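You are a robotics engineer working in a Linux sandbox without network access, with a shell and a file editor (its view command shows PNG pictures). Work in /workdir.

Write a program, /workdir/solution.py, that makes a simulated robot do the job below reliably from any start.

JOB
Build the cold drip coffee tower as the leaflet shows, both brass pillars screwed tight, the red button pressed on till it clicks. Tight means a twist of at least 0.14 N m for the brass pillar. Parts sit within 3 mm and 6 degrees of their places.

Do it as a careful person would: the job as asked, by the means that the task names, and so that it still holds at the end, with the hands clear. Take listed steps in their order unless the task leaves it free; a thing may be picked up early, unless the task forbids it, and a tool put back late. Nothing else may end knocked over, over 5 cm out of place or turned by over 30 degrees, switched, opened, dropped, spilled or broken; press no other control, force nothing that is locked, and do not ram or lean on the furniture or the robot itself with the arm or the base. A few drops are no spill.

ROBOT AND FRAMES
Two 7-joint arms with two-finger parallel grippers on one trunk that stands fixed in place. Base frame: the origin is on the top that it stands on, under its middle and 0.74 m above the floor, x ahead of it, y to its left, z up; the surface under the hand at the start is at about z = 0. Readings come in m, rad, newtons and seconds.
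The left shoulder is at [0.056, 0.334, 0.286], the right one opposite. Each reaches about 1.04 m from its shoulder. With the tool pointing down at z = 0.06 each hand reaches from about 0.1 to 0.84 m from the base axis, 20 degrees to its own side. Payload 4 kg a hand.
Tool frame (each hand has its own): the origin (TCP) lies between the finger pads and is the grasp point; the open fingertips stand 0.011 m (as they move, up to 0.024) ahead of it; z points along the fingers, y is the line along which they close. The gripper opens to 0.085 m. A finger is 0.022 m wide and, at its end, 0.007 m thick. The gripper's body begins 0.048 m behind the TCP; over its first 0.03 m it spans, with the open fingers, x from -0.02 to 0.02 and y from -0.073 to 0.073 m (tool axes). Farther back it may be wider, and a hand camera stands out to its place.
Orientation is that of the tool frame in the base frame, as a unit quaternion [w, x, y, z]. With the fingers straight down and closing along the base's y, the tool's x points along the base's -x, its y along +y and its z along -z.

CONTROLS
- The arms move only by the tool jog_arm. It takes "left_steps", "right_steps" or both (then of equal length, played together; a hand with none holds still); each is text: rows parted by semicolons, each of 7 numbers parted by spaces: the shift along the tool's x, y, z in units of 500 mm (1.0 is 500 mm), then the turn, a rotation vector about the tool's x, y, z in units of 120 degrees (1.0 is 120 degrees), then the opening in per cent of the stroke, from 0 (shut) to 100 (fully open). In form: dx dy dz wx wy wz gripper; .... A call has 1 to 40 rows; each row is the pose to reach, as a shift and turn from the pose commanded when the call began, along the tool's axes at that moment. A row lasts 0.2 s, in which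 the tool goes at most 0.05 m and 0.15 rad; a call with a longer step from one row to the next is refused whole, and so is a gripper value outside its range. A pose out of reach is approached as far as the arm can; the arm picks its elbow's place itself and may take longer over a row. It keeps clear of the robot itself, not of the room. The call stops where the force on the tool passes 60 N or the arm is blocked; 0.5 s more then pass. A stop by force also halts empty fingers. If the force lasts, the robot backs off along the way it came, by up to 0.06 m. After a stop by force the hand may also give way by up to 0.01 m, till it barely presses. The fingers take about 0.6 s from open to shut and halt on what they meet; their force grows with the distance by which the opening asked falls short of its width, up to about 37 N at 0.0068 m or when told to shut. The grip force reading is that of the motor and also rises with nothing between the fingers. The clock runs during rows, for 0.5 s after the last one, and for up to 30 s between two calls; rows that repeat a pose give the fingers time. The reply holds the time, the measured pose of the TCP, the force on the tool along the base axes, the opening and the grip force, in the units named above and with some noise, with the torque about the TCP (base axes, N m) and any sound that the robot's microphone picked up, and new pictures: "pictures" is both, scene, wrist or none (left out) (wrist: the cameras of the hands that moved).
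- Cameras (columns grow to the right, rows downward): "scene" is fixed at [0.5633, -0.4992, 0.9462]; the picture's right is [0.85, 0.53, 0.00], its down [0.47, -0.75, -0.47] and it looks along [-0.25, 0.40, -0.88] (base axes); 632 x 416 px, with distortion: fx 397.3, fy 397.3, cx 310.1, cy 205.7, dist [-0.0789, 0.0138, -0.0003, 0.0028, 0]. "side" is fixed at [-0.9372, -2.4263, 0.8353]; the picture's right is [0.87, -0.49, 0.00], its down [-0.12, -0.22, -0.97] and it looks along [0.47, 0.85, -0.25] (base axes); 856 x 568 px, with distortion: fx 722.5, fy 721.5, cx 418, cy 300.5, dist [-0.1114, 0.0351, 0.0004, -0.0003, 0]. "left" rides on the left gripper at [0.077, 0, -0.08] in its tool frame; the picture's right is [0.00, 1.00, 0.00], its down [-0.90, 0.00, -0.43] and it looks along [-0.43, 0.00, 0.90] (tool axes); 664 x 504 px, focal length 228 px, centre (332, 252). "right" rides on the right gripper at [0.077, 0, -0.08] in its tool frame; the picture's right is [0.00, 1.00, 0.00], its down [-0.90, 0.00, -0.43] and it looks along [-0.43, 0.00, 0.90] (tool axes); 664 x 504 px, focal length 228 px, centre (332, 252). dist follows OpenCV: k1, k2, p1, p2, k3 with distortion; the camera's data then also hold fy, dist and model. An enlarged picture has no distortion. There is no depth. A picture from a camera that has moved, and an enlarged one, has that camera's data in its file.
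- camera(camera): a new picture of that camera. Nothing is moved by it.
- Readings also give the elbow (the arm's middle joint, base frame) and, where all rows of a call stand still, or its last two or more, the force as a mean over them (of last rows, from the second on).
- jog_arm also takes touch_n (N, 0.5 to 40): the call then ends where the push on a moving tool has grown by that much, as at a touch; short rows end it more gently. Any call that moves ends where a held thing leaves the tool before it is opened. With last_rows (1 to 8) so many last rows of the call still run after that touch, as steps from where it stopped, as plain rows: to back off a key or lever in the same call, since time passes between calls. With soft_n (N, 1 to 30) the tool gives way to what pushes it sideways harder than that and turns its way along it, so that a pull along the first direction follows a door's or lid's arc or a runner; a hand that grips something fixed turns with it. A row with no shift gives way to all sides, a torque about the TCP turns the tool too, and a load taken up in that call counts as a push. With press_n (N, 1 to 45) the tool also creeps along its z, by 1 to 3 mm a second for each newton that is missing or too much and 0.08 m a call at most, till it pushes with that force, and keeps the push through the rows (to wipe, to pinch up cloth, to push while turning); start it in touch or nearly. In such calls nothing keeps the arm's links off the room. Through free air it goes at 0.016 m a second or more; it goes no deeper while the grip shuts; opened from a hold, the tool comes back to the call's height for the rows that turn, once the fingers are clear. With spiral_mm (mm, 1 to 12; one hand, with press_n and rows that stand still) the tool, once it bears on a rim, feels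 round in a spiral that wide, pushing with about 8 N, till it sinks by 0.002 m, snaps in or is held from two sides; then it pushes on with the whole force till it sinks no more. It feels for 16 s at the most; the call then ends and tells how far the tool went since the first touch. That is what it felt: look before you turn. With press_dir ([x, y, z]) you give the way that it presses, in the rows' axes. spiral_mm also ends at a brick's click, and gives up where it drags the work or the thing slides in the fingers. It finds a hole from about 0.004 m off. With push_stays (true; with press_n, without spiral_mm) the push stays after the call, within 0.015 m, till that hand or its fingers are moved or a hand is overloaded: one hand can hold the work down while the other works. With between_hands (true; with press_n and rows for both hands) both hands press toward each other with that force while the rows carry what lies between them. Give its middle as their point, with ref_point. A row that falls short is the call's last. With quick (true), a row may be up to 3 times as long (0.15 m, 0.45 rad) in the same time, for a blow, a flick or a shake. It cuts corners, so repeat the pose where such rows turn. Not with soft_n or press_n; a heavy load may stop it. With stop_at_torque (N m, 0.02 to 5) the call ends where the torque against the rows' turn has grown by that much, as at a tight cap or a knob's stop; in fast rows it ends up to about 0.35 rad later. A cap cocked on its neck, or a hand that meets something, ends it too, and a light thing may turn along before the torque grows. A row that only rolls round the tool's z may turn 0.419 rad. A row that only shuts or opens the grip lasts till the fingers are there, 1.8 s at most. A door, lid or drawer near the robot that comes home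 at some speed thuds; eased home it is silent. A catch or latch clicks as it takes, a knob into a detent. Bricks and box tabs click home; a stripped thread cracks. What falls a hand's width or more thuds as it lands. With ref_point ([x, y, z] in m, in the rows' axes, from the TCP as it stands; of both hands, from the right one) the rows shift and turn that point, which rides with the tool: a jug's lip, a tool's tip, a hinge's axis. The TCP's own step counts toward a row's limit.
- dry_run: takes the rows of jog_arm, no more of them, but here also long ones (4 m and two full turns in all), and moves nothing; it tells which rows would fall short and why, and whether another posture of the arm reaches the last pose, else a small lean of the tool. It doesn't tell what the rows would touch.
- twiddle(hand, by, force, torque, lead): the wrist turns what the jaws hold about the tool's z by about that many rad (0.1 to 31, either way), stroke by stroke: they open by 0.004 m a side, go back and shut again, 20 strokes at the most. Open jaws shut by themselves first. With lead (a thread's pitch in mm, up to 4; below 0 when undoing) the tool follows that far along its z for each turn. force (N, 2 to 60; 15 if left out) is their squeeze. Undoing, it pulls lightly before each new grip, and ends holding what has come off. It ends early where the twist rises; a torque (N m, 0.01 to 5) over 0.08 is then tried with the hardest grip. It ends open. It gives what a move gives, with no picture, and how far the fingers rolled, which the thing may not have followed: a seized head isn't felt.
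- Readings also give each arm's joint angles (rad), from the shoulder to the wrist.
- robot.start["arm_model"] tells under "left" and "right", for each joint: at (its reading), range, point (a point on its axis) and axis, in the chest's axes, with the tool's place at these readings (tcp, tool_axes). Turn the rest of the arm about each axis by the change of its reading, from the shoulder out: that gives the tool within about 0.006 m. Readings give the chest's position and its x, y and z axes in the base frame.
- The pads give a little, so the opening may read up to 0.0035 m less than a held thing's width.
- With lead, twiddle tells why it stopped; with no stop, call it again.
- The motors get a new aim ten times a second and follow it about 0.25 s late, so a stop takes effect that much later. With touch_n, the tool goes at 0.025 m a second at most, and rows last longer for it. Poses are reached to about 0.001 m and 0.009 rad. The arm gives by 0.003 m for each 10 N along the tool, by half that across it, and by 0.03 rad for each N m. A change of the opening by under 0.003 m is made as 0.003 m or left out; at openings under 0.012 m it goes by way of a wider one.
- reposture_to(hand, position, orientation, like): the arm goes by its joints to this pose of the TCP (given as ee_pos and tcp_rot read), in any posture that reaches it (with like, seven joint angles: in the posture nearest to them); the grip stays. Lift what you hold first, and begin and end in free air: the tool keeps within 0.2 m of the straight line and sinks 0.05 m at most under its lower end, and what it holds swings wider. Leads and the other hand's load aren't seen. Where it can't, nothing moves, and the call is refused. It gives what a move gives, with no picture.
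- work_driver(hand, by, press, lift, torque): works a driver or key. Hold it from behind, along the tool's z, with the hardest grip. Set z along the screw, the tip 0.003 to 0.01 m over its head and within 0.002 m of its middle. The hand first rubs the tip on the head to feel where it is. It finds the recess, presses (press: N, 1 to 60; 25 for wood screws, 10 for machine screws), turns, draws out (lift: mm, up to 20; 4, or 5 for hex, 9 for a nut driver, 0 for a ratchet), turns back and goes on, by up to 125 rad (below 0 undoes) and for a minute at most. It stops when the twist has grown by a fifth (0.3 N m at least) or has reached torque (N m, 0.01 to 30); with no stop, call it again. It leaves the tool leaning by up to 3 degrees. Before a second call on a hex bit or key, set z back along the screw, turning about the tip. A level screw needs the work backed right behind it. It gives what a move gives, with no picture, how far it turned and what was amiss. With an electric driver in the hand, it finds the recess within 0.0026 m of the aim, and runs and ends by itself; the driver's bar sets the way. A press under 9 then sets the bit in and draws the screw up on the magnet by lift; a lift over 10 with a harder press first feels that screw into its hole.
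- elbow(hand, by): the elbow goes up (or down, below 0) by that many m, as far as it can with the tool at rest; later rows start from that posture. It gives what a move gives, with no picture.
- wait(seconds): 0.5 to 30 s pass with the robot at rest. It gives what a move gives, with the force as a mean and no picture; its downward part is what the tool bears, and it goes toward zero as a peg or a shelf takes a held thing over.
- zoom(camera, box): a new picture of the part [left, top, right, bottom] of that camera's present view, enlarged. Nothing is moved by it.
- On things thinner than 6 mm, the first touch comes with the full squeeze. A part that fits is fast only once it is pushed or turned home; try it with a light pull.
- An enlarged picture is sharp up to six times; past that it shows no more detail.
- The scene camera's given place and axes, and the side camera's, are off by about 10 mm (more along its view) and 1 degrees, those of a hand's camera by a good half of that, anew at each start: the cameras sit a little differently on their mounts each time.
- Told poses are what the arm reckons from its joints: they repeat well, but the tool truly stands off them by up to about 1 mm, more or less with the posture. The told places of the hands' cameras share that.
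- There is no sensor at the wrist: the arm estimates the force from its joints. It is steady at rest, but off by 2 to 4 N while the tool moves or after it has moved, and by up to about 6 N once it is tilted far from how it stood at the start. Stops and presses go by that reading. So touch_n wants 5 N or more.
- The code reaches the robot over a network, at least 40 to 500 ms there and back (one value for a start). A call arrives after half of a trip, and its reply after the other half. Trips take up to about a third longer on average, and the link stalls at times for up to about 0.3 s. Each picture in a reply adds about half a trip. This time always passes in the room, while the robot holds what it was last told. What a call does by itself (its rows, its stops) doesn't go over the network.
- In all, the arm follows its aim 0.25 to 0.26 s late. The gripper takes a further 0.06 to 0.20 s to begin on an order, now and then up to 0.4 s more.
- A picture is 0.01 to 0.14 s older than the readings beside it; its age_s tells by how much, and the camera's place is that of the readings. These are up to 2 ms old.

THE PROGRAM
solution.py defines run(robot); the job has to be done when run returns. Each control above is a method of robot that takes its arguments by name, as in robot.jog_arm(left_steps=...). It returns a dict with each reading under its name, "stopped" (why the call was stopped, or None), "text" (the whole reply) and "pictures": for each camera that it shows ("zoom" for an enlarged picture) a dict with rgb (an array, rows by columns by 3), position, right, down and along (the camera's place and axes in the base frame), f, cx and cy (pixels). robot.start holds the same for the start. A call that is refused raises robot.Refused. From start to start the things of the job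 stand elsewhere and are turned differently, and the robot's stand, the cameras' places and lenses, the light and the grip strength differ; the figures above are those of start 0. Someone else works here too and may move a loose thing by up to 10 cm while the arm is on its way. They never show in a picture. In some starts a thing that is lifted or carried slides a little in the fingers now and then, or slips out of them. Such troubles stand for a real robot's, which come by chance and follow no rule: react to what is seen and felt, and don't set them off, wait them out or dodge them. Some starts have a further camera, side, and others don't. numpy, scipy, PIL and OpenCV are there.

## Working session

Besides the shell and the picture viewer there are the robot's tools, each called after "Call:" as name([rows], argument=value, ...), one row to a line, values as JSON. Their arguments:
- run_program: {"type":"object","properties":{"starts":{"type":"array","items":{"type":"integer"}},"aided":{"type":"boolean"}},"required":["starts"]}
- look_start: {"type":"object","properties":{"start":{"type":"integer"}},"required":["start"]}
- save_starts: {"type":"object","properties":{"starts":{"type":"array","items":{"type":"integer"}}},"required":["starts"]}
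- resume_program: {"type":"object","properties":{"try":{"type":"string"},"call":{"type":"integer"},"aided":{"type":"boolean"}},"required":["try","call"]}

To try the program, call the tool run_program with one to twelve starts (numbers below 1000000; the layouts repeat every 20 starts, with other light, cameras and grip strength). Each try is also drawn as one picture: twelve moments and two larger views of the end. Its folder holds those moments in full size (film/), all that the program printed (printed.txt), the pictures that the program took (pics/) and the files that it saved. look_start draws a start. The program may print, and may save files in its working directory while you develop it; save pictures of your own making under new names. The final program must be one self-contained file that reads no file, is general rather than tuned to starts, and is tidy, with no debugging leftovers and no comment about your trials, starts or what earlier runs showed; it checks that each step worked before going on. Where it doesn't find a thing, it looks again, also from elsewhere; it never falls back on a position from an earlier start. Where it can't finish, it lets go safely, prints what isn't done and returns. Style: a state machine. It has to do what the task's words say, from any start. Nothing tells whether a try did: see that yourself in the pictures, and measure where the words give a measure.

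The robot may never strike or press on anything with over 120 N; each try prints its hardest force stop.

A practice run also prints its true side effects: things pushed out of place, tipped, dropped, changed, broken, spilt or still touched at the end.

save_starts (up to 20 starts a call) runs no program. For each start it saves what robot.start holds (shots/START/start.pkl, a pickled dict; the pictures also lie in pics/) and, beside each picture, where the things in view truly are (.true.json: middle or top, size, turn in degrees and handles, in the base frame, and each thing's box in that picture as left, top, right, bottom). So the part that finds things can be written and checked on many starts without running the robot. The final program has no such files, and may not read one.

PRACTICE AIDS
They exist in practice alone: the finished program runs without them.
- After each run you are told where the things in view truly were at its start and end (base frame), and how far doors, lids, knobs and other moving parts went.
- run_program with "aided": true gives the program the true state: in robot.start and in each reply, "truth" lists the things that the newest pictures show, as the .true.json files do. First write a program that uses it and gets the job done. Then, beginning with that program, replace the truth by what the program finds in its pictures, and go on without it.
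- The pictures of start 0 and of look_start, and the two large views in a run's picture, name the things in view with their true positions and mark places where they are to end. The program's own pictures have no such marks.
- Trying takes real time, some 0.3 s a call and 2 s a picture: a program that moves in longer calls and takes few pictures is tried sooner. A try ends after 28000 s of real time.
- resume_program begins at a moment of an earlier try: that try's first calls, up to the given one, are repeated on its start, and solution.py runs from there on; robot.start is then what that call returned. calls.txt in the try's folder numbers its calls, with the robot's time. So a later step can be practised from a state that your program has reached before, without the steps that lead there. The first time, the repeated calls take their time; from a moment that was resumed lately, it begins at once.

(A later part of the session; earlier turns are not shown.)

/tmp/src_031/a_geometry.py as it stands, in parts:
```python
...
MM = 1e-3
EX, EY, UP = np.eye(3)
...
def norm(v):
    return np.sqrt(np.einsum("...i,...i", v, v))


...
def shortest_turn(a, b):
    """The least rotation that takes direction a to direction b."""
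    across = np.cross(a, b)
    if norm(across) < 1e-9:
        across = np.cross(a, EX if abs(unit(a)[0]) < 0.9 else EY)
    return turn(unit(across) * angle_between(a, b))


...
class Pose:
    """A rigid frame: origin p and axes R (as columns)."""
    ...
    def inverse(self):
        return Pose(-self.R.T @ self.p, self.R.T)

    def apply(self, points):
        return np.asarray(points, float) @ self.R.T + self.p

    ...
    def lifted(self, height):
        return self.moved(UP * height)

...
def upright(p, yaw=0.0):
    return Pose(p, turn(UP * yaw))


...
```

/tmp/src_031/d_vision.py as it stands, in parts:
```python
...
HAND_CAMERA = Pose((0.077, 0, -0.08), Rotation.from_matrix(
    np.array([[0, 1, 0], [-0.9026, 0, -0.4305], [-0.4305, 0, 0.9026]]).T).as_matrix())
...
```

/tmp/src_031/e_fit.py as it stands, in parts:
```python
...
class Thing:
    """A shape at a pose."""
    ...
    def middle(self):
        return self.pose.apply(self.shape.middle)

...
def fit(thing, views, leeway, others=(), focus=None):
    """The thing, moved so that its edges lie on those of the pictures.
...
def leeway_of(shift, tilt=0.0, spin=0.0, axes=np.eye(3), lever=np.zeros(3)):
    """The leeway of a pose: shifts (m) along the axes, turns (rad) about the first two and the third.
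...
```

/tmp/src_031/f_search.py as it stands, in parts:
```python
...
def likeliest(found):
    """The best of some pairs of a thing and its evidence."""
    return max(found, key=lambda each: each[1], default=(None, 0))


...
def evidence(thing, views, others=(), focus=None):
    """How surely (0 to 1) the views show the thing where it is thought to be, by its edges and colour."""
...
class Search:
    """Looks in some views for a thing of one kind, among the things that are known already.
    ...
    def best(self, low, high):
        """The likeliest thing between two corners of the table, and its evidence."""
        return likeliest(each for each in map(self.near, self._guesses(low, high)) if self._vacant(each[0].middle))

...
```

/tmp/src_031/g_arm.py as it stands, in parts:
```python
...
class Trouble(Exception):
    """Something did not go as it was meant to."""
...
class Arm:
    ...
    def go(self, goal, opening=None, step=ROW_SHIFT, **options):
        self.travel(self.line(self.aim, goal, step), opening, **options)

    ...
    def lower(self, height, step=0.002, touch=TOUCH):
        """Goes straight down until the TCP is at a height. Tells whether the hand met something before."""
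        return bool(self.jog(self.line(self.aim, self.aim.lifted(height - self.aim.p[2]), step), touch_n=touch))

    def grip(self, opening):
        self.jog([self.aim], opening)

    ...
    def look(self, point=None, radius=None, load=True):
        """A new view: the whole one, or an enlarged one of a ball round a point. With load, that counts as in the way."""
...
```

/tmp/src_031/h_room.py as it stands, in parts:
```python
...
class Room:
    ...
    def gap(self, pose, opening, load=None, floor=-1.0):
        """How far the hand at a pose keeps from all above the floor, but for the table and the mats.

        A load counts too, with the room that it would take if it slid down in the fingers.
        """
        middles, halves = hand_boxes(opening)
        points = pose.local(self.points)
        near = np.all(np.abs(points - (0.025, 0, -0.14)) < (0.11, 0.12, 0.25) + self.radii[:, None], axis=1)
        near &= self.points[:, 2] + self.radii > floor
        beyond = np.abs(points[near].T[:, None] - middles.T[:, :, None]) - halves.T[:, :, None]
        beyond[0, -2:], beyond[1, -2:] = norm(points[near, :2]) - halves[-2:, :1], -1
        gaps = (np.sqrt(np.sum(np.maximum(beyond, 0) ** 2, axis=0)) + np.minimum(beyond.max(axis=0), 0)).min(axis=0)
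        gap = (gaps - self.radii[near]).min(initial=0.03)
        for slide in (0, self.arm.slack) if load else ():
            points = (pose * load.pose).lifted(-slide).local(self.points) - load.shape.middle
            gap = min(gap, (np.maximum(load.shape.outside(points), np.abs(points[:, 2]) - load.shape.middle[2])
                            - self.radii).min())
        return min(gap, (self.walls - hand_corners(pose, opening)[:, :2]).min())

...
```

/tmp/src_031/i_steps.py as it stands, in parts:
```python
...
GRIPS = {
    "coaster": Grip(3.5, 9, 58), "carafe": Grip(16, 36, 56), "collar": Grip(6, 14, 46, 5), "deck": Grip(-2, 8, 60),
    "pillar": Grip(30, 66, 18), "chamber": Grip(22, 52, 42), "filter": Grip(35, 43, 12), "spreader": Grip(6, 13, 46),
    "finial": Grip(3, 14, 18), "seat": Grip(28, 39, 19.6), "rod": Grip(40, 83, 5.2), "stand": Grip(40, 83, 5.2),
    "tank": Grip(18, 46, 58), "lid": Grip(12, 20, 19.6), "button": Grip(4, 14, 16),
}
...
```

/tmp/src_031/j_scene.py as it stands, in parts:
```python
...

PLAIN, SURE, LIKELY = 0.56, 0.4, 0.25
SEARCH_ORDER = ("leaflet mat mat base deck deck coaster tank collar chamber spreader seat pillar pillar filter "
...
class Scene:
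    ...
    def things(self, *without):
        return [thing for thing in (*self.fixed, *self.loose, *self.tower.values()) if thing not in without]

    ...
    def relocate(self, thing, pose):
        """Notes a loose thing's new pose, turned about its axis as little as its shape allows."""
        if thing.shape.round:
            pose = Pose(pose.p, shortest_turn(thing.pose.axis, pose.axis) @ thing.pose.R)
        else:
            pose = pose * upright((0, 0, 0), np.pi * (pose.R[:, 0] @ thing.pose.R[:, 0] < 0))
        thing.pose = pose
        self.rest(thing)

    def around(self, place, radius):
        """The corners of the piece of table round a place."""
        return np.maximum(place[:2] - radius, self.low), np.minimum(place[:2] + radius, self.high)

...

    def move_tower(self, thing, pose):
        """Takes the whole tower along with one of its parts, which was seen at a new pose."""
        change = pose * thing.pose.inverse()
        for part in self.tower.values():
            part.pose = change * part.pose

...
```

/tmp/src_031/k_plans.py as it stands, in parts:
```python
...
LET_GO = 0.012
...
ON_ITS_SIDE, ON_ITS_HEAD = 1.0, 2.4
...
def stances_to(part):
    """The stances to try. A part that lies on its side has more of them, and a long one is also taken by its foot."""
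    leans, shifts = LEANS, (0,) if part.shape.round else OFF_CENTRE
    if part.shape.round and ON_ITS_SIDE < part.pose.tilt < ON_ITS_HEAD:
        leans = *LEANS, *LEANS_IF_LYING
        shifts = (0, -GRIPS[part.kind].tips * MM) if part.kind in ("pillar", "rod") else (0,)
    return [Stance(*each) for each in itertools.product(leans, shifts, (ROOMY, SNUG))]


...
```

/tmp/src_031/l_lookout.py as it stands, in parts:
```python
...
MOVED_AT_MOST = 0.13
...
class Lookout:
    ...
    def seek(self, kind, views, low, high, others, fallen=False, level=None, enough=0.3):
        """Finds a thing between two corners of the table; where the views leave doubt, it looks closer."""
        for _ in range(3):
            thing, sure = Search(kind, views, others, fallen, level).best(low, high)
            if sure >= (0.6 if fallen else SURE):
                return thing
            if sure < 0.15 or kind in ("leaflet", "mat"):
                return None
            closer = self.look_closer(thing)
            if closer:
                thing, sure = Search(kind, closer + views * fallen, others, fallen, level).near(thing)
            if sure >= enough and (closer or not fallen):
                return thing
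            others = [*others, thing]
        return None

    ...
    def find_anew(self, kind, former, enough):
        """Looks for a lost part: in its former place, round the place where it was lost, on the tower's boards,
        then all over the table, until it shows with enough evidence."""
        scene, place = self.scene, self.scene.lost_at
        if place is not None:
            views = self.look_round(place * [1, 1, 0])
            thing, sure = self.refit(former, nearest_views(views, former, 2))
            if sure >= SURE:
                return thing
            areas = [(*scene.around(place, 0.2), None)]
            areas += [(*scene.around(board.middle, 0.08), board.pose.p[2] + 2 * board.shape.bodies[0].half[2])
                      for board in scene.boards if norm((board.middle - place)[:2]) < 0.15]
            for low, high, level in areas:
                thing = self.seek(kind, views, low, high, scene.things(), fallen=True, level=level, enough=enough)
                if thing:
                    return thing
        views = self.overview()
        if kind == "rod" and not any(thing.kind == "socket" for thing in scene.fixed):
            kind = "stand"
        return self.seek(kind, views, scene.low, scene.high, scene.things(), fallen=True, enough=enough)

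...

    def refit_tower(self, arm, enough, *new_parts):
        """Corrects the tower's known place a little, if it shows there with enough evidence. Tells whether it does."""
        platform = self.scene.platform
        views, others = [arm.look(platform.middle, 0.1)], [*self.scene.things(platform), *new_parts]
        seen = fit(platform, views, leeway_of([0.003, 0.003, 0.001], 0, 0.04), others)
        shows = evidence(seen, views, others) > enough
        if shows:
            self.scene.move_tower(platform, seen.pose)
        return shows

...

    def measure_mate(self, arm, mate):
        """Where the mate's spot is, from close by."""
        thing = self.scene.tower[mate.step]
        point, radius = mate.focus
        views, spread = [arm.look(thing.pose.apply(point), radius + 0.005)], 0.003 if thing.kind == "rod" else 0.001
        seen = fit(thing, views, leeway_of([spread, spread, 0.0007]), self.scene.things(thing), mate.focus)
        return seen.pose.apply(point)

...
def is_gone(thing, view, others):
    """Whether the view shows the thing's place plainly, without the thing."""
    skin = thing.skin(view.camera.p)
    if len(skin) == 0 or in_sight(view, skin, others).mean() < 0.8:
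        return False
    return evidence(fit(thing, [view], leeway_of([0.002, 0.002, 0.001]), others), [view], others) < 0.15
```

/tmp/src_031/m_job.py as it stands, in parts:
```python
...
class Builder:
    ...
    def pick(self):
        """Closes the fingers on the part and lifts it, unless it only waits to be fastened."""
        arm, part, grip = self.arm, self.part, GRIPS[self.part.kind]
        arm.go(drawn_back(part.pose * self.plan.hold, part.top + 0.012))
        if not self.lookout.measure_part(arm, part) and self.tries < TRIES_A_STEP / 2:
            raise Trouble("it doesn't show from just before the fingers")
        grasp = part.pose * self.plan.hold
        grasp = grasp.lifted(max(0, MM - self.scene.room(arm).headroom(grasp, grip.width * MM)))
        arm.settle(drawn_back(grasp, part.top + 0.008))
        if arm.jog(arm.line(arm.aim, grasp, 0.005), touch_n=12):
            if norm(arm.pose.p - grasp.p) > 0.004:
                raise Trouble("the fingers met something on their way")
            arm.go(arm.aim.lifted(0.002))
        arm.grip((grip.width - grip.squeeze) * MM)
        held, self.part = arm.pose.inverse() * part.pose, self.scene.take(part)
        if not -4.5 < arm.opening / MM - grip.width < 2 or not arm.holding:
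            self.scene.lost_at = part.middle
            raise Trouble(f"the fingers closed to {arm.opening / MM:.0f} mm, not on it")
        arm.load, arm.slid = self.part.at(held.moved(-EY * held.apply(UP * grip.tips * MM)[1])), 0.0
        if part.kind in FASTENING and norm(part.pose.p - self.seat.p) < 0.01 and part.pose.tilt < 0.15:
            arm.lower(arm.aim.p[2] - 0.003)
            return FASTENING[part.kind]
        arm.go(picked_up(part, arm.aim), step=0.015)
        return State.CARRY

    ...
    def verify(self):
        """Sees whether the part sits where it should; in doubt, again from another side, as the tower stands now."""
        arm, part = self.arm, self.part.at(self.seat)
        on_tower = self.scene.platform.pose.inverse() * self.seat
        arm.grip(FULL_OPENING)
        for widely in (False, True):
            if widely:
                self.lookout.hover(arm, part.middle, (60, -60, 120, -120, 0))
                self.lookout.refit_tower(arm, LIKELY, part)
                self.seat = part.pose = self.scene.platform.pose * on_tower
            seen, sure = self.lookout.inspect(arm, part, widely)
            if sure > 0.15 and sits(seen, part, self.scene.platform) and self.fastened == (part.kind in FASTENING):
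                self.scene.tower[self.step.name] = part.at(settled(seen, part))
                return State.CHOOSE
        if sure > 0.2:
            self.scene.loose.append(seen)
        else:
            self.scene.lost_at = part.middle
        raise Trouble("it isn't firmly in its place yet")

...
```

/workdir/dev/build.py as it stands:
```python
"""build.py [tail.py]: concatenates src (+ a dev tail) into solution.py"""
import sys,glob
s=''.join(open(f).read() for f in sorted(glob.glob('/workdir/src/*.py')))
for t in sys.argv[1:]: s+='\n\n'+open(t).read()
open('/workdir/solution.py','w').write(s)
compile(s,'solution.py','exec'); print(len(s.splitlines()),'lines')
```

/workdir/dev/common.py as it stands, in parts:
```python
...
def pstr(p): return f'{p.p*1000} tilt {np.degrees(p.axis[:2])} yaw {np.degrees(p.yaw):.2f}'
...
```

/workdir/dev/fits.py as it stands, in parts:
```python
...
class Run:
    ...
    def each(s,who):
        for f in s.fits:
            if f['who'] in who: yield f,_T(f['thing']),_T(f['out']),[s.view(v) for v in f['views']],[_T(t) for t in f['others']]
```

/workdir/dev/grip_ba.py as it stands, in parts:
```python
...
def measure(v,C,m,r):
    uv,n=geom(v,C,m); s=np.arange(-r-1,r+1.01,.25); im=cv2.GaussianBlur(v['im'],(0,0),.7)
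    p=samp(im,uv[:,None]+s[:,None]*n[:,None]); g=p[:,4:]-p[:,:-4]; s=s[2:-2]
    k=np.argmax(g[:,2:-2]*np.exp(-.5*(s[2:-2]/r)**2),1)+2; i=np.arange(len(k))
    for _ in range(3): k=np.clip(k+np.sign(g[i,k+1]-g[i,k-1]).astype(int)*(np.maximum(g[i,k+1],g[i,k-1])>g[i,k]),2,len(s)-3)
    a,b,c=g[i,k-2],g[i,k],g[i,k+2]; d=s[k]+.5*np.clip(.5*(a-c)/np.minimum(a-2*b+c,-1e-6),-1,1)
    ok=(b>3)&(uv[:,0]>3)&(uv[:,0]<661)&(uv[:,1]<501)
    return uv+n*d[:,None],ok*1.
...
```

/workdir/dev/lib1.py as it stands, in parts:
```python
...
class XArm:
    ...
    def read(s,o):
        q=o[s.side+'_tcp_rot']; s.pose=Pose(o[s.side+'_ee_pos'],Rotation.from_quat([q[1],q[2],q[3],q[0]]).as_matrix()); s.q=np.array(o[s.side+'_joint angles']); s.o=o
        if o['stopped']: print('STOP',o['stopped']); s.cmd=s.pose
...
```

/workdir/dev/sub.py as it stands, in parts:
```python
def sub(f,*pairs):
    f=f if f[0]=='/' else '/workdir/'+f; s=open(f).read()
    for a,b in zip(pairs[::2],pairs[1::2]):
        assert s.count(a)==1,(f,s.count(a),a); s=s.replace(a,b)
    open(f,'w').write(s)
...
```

```bash
cd /workdir; cat > /tmp/e1.py <<'EOF'
exec(open('dev/sub.py').read())
s=open('src/l_lookout.py').read()
a=s.index('    def refit_tower(self'); b=s.index('    def measure_mate(self')
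new='''    def refit_tower(self, arm, *new_parts):
        """The tower's top board, fitted near its known place, and its evidence."""
        platform = self.scene.platform
        views, others = [arm.look(platform.middle, 0.1)], [*self.scene.things(platform), *new_parts]
        seen = fit(platform, views, leeway_of([0.003, 0.003, 0.001], 0, 0.04), others)
        return seen, evidence(seen, views, others)

    def search_tower(self):
        """The tower's top board, wherever it is round its known place, and its evidence."""
        scene, platform = self.scene, self.scene.platform
        search = Search(platform.kind, [arm.look() for arm in self.arms], [*scene.fixed, *scene.loose],
                        level=platform.pose.p[2])
        return search.best(*scene.around(platform.middle, MOVED_AT_MOST))

    def track_tower(self, arm):
        """Brings the tower's known place up to date, if it can by this hand's measure. Tells whether it has moved much."""
        scene, before = self.scene, self.scene.platform.points
        seen, sure = self.refit_tower(arm)
        if sure < SURE:
            second = self.refit_tower(arm.other)
            seen, sure = second if second[1] > SURE else likeliest([(seen, sure), self.search_tower()])
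            if sure < FAINT:
                raise Trouble("the tower is not to be seen")
            scene.move_tower(seen.pose)
            seen, sure = self.refit_tower(arm)
        if sure >= FAINT:
            scene.move_tower(seen.pose)
        return norm(scene.platform.points - before).max() > 0.01

'''
open('src/l_lookout.py','w').write(s[:a]+new+s[b:])
sub('src/l_lookout.py','''            if sure >= SURE:
                return thing
            areas''','''            if sure > 0.2:
                return thing
            areas''','if sure < 0.15 or kind in','if sure < FAINT or kind in','[view], others) < 0.15','[view], others) < FAINT')
sub('src/j_scene.py','PLAIN, SURE, LIKELY = 0.56, 0.4, 0.25','PLAIN, SURE, LIKELY, FAINT = 0.56, 0.4, 0.25, 0.15',
'''    def move_tower(self, thing, pose):
        """Takes the whole tower along with one of its parts, which was seen at a new pose."""
        change = pose * thing.pose.inverse()
''','''    def move_tower(self, pose):
        """Takes the whole tower along with its top board, which was seen at a new pose."""
        change = self.platform.nearest_pose(pose) * self.platform.pose.inverse()
''','''        """Notes a loose thing's new pose, turned about its axis as little as its shape allows."""
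        if thing.shape.round:
            pose = Pose(pose.p, shortest_turn(thing.pose.axis, pose.axis) @ thing.pose.R)
        else:
            pose = pose * upright((0, 0, 0), np.pi * (pose.R[:, 0] @ thing.pose.R[:, 0] < 0))
        thing.pose = pose
''','''        """Notes a loose thing's new pose."""
        thing.pose = thing.nearest_pose(pose)
''')
sub('src/m_job.py','''                self.lookout.refit_tower(arm, LIKELY, part)
''','''                board, sure = self.lookout.refit_tower(arm, part)
                if sure > LIKELY:
                    self.scene.move_tower(board.pose)
''','if sure > 0.15 and sits','if sure > FAINT and sits')
EOF
python3 /tmp/e1.py; grep -n "class Thing" -A62 src/c_shapes.py; grep -n "move_tower\|refit_tower\|track_tower" dev/*.py
```

```text
dev/mock.py:41:Lookout.track_tower=lambda *a:False
dev/mock.py:57:Lookout.refit_tower=lambda *a:True
dev/stat.py:9:        m=re.search(r'(track_tower|side_view) base\[([^]]*)\]',l)
dev/stat.py:10:        if m: bz.setdefault(arm if m[1]=='track_tower' else {'l':'r','r':'l'}[arm],[]).append(num(m[2])[2])
```

```bash
cd /workdir; grep -n "class Thing" -A62 src/*.py | cut -d- -f3- | head -75; cat dev/mock.py; cat dev/mock_all.py
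```

```text
src/e_fit.py:8:class Thing:
    """A shape at a pose."""

    def __init__(self, kind, pose):
        self.kind, self.shape, self.pose = kind, SHAPES[kind], pose

    @property
    def middle(self):
        return self.pose.apply(self.shape.middle)

    @property
    def points(self):
        return self.pose.apply(self.shape.points)

    @property
    def bottom(self):
        return self.points[:, 2].min()

    @property
    def top(self):
        return self.points[:, 2].max()

    def at(self, pose):
        return Thing(self.kind, pose)

    def skin(self, eye):
        """Points where its colour shows. The flanks of a lying thing are left out: they may mirror the table."""
        return self.pose.apply(self.shape.skin(self.pose.local(eye), 0.65 if abs(self.pose.axis[2]) < 0.35 else 0.3))

    def covers(self, points, eye):
        """Which of the points this thing hides from the eye."""
        rays, middle = eye - points, self.middle - points
        along = np.clip(np.sum(middle * rays, axis=1) / np.sum(rays * rays, axis=1), 0, 1)
        near = norm(middle - along[:, None] * rays) < self.shape.size
        if near.any():
            near[near] = self.shape.blocks(self.pose.local(points[near]), self.pose.local(eye))
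        return near


def in_sight(view, points, others):
    """For each point: 1 in plain sight, less behind glass, 0 where it is hidden or out of the picture."""
    sight = 1.0 * (view.shows(view.project(points)) & ~view.hides(points))
    for other in others:
        sight[other.covers(points, view.camera.p)] *= 0.2 * other.shape.clear
    return sight


def seen_edges(view, thing, others=(), focus=None):
    """The thing's edges that the view should show, in the thing's frame: points, tangents, weights.

    A focus is a point of the thing and a radius; edges beyond it are left out.
    """
    points, tangents, outward, weights = thing.shape.edges(thing.pose.local(view.camera.p))
    weights = weights * in_sight(view, thing.pose.apply(points + 0.3 * MM * outward), others)
    if focus:
        weights = weights * (norm(points - focus[0]) < focus[1])
    return points[weights > 0], tangents[weights > 0], weights[weights > 0]


def snap(thing, views, leeway, others, focus):
    """The shift (in units of the leeway) at which the thing's edges show best, and the step of that search."""
    spans = np.maximum(norm(leeway[:3, :3].T), 1e-9)
    step = max(spans.max() / 5, 0.4 * MM)
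"""kinematic mock: planning only"""
exec(open('/workdir/dev/common.py').read())
def _q(R): x,y,z,w=Rotation.from_matrix(R).as_quat(); return [w,x,y,z]
class Mock:
    class Refused(Exception): pass
    def __init__(s,start):
        s.start=start; chest=Pose(start['chest position'],np.transpose(start['chest axes']))
        s.ch={h:Chain(start['arm_model'][h],chest) for h in('left','right')}; s.q={h:np.array(start[h+'_joint angles']) for h in s.ch}; s.w={h:start[h+'_grip_width'] for h in s.ch}
        s.P={h:Pose(start[h+'_ee_pos'],Rotation.from_quat(np.roll(start[h+'_tcp_rot'],-1)).as_matrix()) for h in s.ch}; s.rows=0; s.b=None
    def reply(s,text='',stopped=None):
        o=dict(text=text,stopped=stopped)
        for h in s.ch: o.update({h+'_ee_pos':s.P[h].p,h+'_tcp_rot':_q(s.P[h].R),h+'_joint angles':s.q[h],h+'_grip_width':s.w[h],h+'_wrist_force':[0,0,0]})
        return o
    def jog_arm(s,**k):
        h='left' if 'left_steps' in k else 'right'; R=np.array([r.split() for r in k[h+'_steps'].split(';')],float); s.rows+=len(R)
        assert len(R)<=40; d=np.diff(np.vstack([np.zeros(7),R]),axis=0); assert norm(d[:,:3]).max()*.5<=.0501,'long row'
        P=[s.P[h]*Pose(r[:3]*.5,turn(r[3:6]*np.radians(120))) for r in R]
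        assert max(norm(turn_vector(a.R.T@b.R)) for a,b in zip([s.P[h]]+P,P))<=.1501,'long turn'
        Q=s.ch[h].follow(s.q[h],P)
        if Q is None or s.ch[h].margin(Q).min()<0: print('   MOCK: cannot follow',h,None if Q is None else Q[np.argmin(s.ch[h].margin(Q))]); return s.reply(stopped='mock')
        s.q[h],s.P[h]=Q[-1],P[-1]; w=R[-1,6]/100*FULL_OPENING; b=s.b
        s.w[h]=max(w,b.held_width(h))
        return {**s.reply(),'heard':'snap'}
    def twiddle(s,hand,**k): s.w[hand]=.028; return s.reply('twist torque',stopped='the twist at the wrist rose to the torque asked for')
    def elbow(s,hand,by):
        Q=s.ch[hand].rising(s.q[hand]); z=s.ch[hand].forward(Q)[0][:,3,2]; s.q[hand]=Q[np.argmin(abs(z-z[0]-by))]; s.elbows=getattr(s,'elbows',0)+1; return s.reply()
def load_scene(b,S):
    T=lambda k,p,R:Thing(k,Pose(p,R)); s=b.scene; s.fixed=[T(*t) for t in S['fixed']]; s.loose=[T(*t) for t in S['loose']]; s.tower={k:T(*t) for k,t in S['tower'].items()}; s.low,s.high=np.array(S['low']),np.array(S['high']); [s.rest(t) for t in s.loose]
def mocked(run,n=None,call=None):
    S=list(pickle.load(open(f'/workdir/runs/{run}/snaps.pkl','rb')).values()); S=[s for s in S if s["call"]==call][0] if call else S[0] if n is None else [s for s in S if len(s['tower'])-1==n][0]
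    C=[c[3] for c in pickle.load(open(f'/workdir/runs/{run}/calls.pkl','rb')) if c[0]<=S['call'] and isinstance(c[3],dict) and 'left_tcp_rot' in c[3]]
    m=Mock({**C[-1],'arm_model':S['arm_model']}); b=Builder(m); m.b=b; load_scene(b,S)
    b.calibrate=lambda:State.CHOOSE
    b.held_width=lambda h: b.plan.width if hasattr(b.plan,'width') and b.arm.side==h else GRIPS[b.step.kind].width*MM if b.step and b.arm.side==h and b.plan else 0
    return b
Arm.look=lambda *a,**k:None
Arm.lower=lambda s,height,step=.002,touch=7:bool(s.go(s.aim.lifted(height+(.004 if step==.002 else 0)-s.aim.p[2])))
fit=lambda t,*a,**k:t
evidence=lambda *a,**k:1
Lookout.recheck=lambda *a:False
Lookout.track_tower=lambda *a:False
Lookout.measure_load=lambda *a,**k:None
Lookout.measure_mate=lambda s,arm,m:s.scene.tower[m.step].pose.apply(m.focus[0])
Lookout.inspect=lambda s,arm,p,w:(p,1)
Lookout.measure_part=lambda *a:True

def _logged(name):
    g=getattr(Builder,name)
    def f(b):
        t0=time.process_time(); o=g(b); dt=time.process_time()-t0
        if name in('approach','carry','set_down','recover','search') and globals().get('VERBOSE',1):
            print(f'  {name} {b.step.name} {b.arm.side} yaw {np.degrees(Pose(R=shortest_turn(b.arm.pose.axis,-UP)@b.arm.pose.R@POINTING_DOWN).yaw):.0f} lean {np.degrees(np.pi-b.arm.pose.tilt):.0f} -> {o.name} [{dt:.1f}s]')
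        return o
    setattr(Builder,name,f)
for _s in State:
    if _s is not State.DONE: _logged(_s.name.lower())
Lookout.refit_tower=lambda *a:True
"""mock_all.py [runs..]: plans every layout"""
import sys; _A=sys.argv[1:]
exec(open('/workdir/dev/mock.py').read())
RUNS=_A or ['013_start0']+[r.split('/')[-1] for r in sorted(glob.glob('/workdir/runs/02[01]_start*'))]+[f'019_start{i}' for i in(2,5,9,16)]
import io,contextlib,multiprocessing as mp
def one(r):
    f=io.StringIO(); t0=time.process_time()
    with contextlib.redirect_stdout(f):
        b=mocked(r,0); b.run()
    L=f.getvalue().split('\n'); odd=[l.strip() for l in L if l and not(l.startswith('  ') and 'lean 0 -> ' in l and ('LOCATE' in l or 'ALIGN' in l))]
    return f'{r} rows {b.robot.rows} cpu {time.process_time()-t0:.0f}: '+' | '.join(odd).replace('approach ','a:').replace('carry ','c:').replace(' -> LOCATE','').replace(' -> ALIGN','').replace(' yaw ',' y').replace(' lean ',' L').replace(' left',' l').replace(' right',' r').replace('The tower is built.','OK')
with mp.Pool(2) as p:
    for o in p.imap(one,RUNS): print(o,flush=True)
```

```bash
cd /workdir; cat > /tmp/e2.py <<'EOF'
exec(open('dev/sub.py').read())
sub('src/e_fit.py','''        return Thing(self.kind, pose)

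''','''        return Thing(self.kind, pose)

    def nearest_pose(self, pose):
        """That pose, but turned about the thing's axis from its present one as little as its shape allows."""
        if self.shape.round:
            return Pose(pose.p, shortest_turn(self.pose.axis, pose.axis) @ self.pose.R)
        return pose * upright((0, 0, 0), np.pi * (pose.R[:, 0] @ self.pose.R[:, 0] < 0))

''')
sub('src/h_room.py','''HUBS = ''','''SHOULDER_BERTH = 0.119
HUBS = ''','''        gap = (gaps - self.radii[near]).min(initial=0.03)
''','''        core = pose.apply([HAND_CAMERA.p, *np.outer([-0.05, -0.1, -0.15], UP)])
        berth = norm(core[:, None] - self.arm.other.column[-3:]).min() - SHOULDER_BERTH
        gap = (gaps - self.radii[near]).min(initial=min(0.03, berth))
''')
sub('src/k_plans.py','''    """The stances to try. A part that lies on its side has more of them, and a long one is also taken by its foot."""
''','''    """The stances to try. A part that lies on its side has more of them, and a long one is also taken by its foot.
    There are none where it stands on its head and its brim covers its grip."""
    if part.pose.tilt > ON_ITS_HEAD and 2 * part.shape.radius > GRIPS[part.kind].width * MM + LET_GO:
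        return []
''')
sub('src/m_job.py','''            arm.go(arm.aim.lifted(0.002))
        arm.grip(''','''            arm.go(arm.aim.lifted(0.002))
        elif part.top - part.bottom < 7 * MM:
            arm.lower(arm.aim.p[2] - 0.005, touch=5)
        arm.grip(''')
sub('dev/mock.py','Lookout.refit_tower=lambda *a:True','Lookout.refit_tower=lambda s,*a:(s.scene.platform,1)')
EOF
python3 /tmp/e2.py; python3 dev/build.py; cat > /tmp/t1.py <<'EOF'
exec(open('/workdir/dev/fits.py').read())
R=Run('031_start127')
for f,t,o,views,others in R.each(('refit_tower',)):
    if f['n'] in(550,579):
        loose=[x for x in others if x.bottom<.02 and x.kind!='base' and norm((x.middle-t.middle)[:2])>.09]
        t0=time.time(); s=Search('deck',views,loose,level=t.pose.p[2]); seen,sure=s.best(t.middle[:2]-.13,t.middle[:2]+.13)
        print(f['n'],pstr(t.pose),'->',pstr(t.nearest_pose(seen.pose)),sure,time.time()-t0)
EOF
python3 /tmp/t1.py; grep -n "radius" src/c_shapes.py | head
```

```text
2411 lines
550 [316.149  57.317 174.155] tilt [0. 0.] yaw 84.61 -> [323.721  48.849 174.274] tilt [0. 0.] yaw 91.28 0.2743676540490331 0.48658061027526855
579 [318.718  53.944 174.045] tilt [0. 0.] yaw 85.41 -> [325.208  50.824 174.025] tilt [0. 0.] yaw 92.36 0.254735415219234 0.4015157222747803
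73:    """A turned surface: its outline is a run of radius, height (mm) with the material on its left."""
128:    """A board, given in mm, with round holes (place along it, radius)."""
178:        self.radius = norm(self.points[:, :2]).max()
189:            return norm(points[..., :2]) - self.radius
```

```bash
cd /workdir; time OMP_NUM_THREADS=1 timeout 570 python3 dev/mock_all.py | cut -c1-330
```

```text
013_start0 rows 1217 cpu 43: OK
020_start41 rows 1371 cpu 40: a:coaster l y-40 L8 [1.8s] | c:coaster l y80 L8 [0.7s] | a:tank r y120 L32 [4.2s] | c:tank r y-30 L32 [2.5s] | a:lid r y-160 L32 [3.5s] | c:lid r y-168 L45 [0.5s] | OK
020_start43 rows 1217 cpu 32: a:carafe l y98 L16 [2.3s] | a:tank r y-148 L14 [2.4s] | OK
020_start44 rows 1233 cpu 35: a:carafe r y-40 L8 [2.0s] | c:carafe r y-120 L8 [0.5s] | a:lower deck l y90 L8 [0.3s] | c:lower deck l y20 L8 [0.3s] | a:chamber r y-120 L55 [6.0s] | c:chamber r y-70 L55 [0.3s] | a:first finial l y-90 L8 [1.0s] | c:first finial l y-140 L8 [0.5s] | a:tank r y120 L8 [1.0s] | c:tank r y170 L8 [0.4s] |
020_start46 rows 1148 cpu 29: a:coaster l y20 L8 [1.2s] | c:coaster l y20 L8 [0.6s] | a:chamber r y90 L8 [1.2s] | c:chamber r y-170 L8 [0.6s] | a:second finial l y-20 L8 [1.5s] | c:second finial l y-120 L8 [0.5s] | a:tank r y60 L8 [0.8s] | c:tank r y150 L8 [0.4s] | a:lid r y78 L12 [1.1s] | OK
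020_start47 rows 1138 cpu 38: a:spreader r y93 L14 [1.1s] | a:first finial l y-10 L8 [10.8s] | c:first finial l y50 L8 [0.7s] | a:tank r y30 L17 [0.9s] | c:tank r y-30 L17 [0.4s] | OK
020_start48 rows 1199 cpu 34: a:coaster l y40 L8 [1.1s] | c:coaster l y40 L8 [0.6s] | a:chamber r y50 L8 [1.1s] | c:chamber r y-140 L8 [0.6s] | a:tank l y160 L8 [5.1s] | c:tank l y-150 L8 [0.5s] | OK
020_start50 rows 1203 cpu 51: a:lower deck l y-83 L17 [0.3s] | c:lower deck l y155 L17 [0.2s] | a:second finial l y-110 L8 [7.4s] | c:second finial l y-160 L8 [0.5s] | a:seat r y70 L8 [1.0s] | c:seat r y150 L8 [0.5s] | OK
020_start51 rows 1193 cpu 43: a:first finial l y-50 L17 [8.0s] | c:first finial l y-140 L17 [0.5s] | OK
021_start52 rows 1294 cpu 43: c:first finial r y-20 L0 -> SET_DOWN [1.3s] | first finial, set_down: the hand finds no way to put it down | recover first finial r y-20 L0 -> CARRY [0.0s] | a:tank r y40 L8 [1.0s] | c:tank r y149 L8 [0.4s] | a:button r y-90 L8 [1.2s] | c:button r y-60 L8 [0.4s] | OK
021_start53 rows 1274 cpu 34: a:carafe r y170 L8 [1.5s] | c:carafe r y130 L8 [0.5s] | a:collar r y141 L18 [2.5s] | c:collar r y-130 L8 [0.5s] | MOCK: cannot follow l None | second pillar, align: the l arm stopped: mock | recover second pillar l y170 L0 -> CARRY [0.0s] | a:spreader r y70 L8 [1.4s] | c:spreader r y-50 L8 [0.7s] | 
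021_start54 rows 1174 cpu 33: a:tank r y60 L8 [0.7s] | c:tank r y-30 L8 [0.4s] | OK
021_start55 rows 1093 cpu 30: a:second finial l y130 L32 [3.1s] | c:second finial l y70 L32 [0.4s] | OK
021_start57 rows 1254 cpu 29: a:coaster l y60 L8 [1.2s] | c:coaster l y80 L8 [0.6s] | a:second finial l y-10 L8 [1.0s] | c:second finial l y-120 L8 [0.5s] | a:seat r y20 L32 [1.7s] | c:seat r y-160 L32 [0.7s] | OK
021_start58 rows 1195 cpu 33: a:carafe l y70 L8 [6.8s] | c:carafe l y90 L8 [0.6s] | OK
021_start59 rows 1167 cpu 27: a:coaster l y40 L8 [1.0s] | c:coaster l y40 L8 [0.5s] | a:lid r y156 L14 [1.0s] | OK
019_start2 rows 1742 cpu 32: a:lower deck r y-89 L17 [1.7s] | c:lower deck r y-179 L17 [0.3s] | a:first finial l y30 L8 [1.3s] | c:first finial l y-0 L8 [0.4s] | a:second finial l y40 L32 [3.0s] | c:second finial l y30 L32 [0.4s] | a:seat r y40 L8 [1.0s] | c:seat r y140 L8 [0.5s] | a:tank l y-160 L8 [2.9s] | c:tank l y-120 L8 [0
019_start5 rows 1209 cpu 36: a:carafe r y148 L15 [1.7s] | a:chamber r y40 L17 [5.8s] | c:chamber r y40 L17 -> SET_DOWN [0.8s] | set_down chamber r y110 L17 -> CHOOSE [0.4s] | a:seat r y0 L8 [1.8s] | c:seat r y-10 L8 [0.5s] | OK
019_start9 rows 1081 cpu 31: a:seat r y140 L8 [0.8s] | c:seat r y170 L8 [0.4s] | a:lid r y-179 L13 [1.1s] | OK
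019_start16 rows 1215 cpu 36: a:carafe r y20 L8 [1.8s] | c:carafe r y-50 L8 [0.5s] | a:chamber l y110 L8 [6.3s] | c:chamber l y130 L8 [0.6s] | OK
real	6m13.276s
user	11m47.126s
sys	0m3.393s
```

```bash
cd /workdir; python3 dev/build.py dev/tail_log.py; cp -r src /tmp/src_032; df -h /workdir | tail -1
```

```text
2531 lines
/dev/vda        252G   11G   71G  14% /
```

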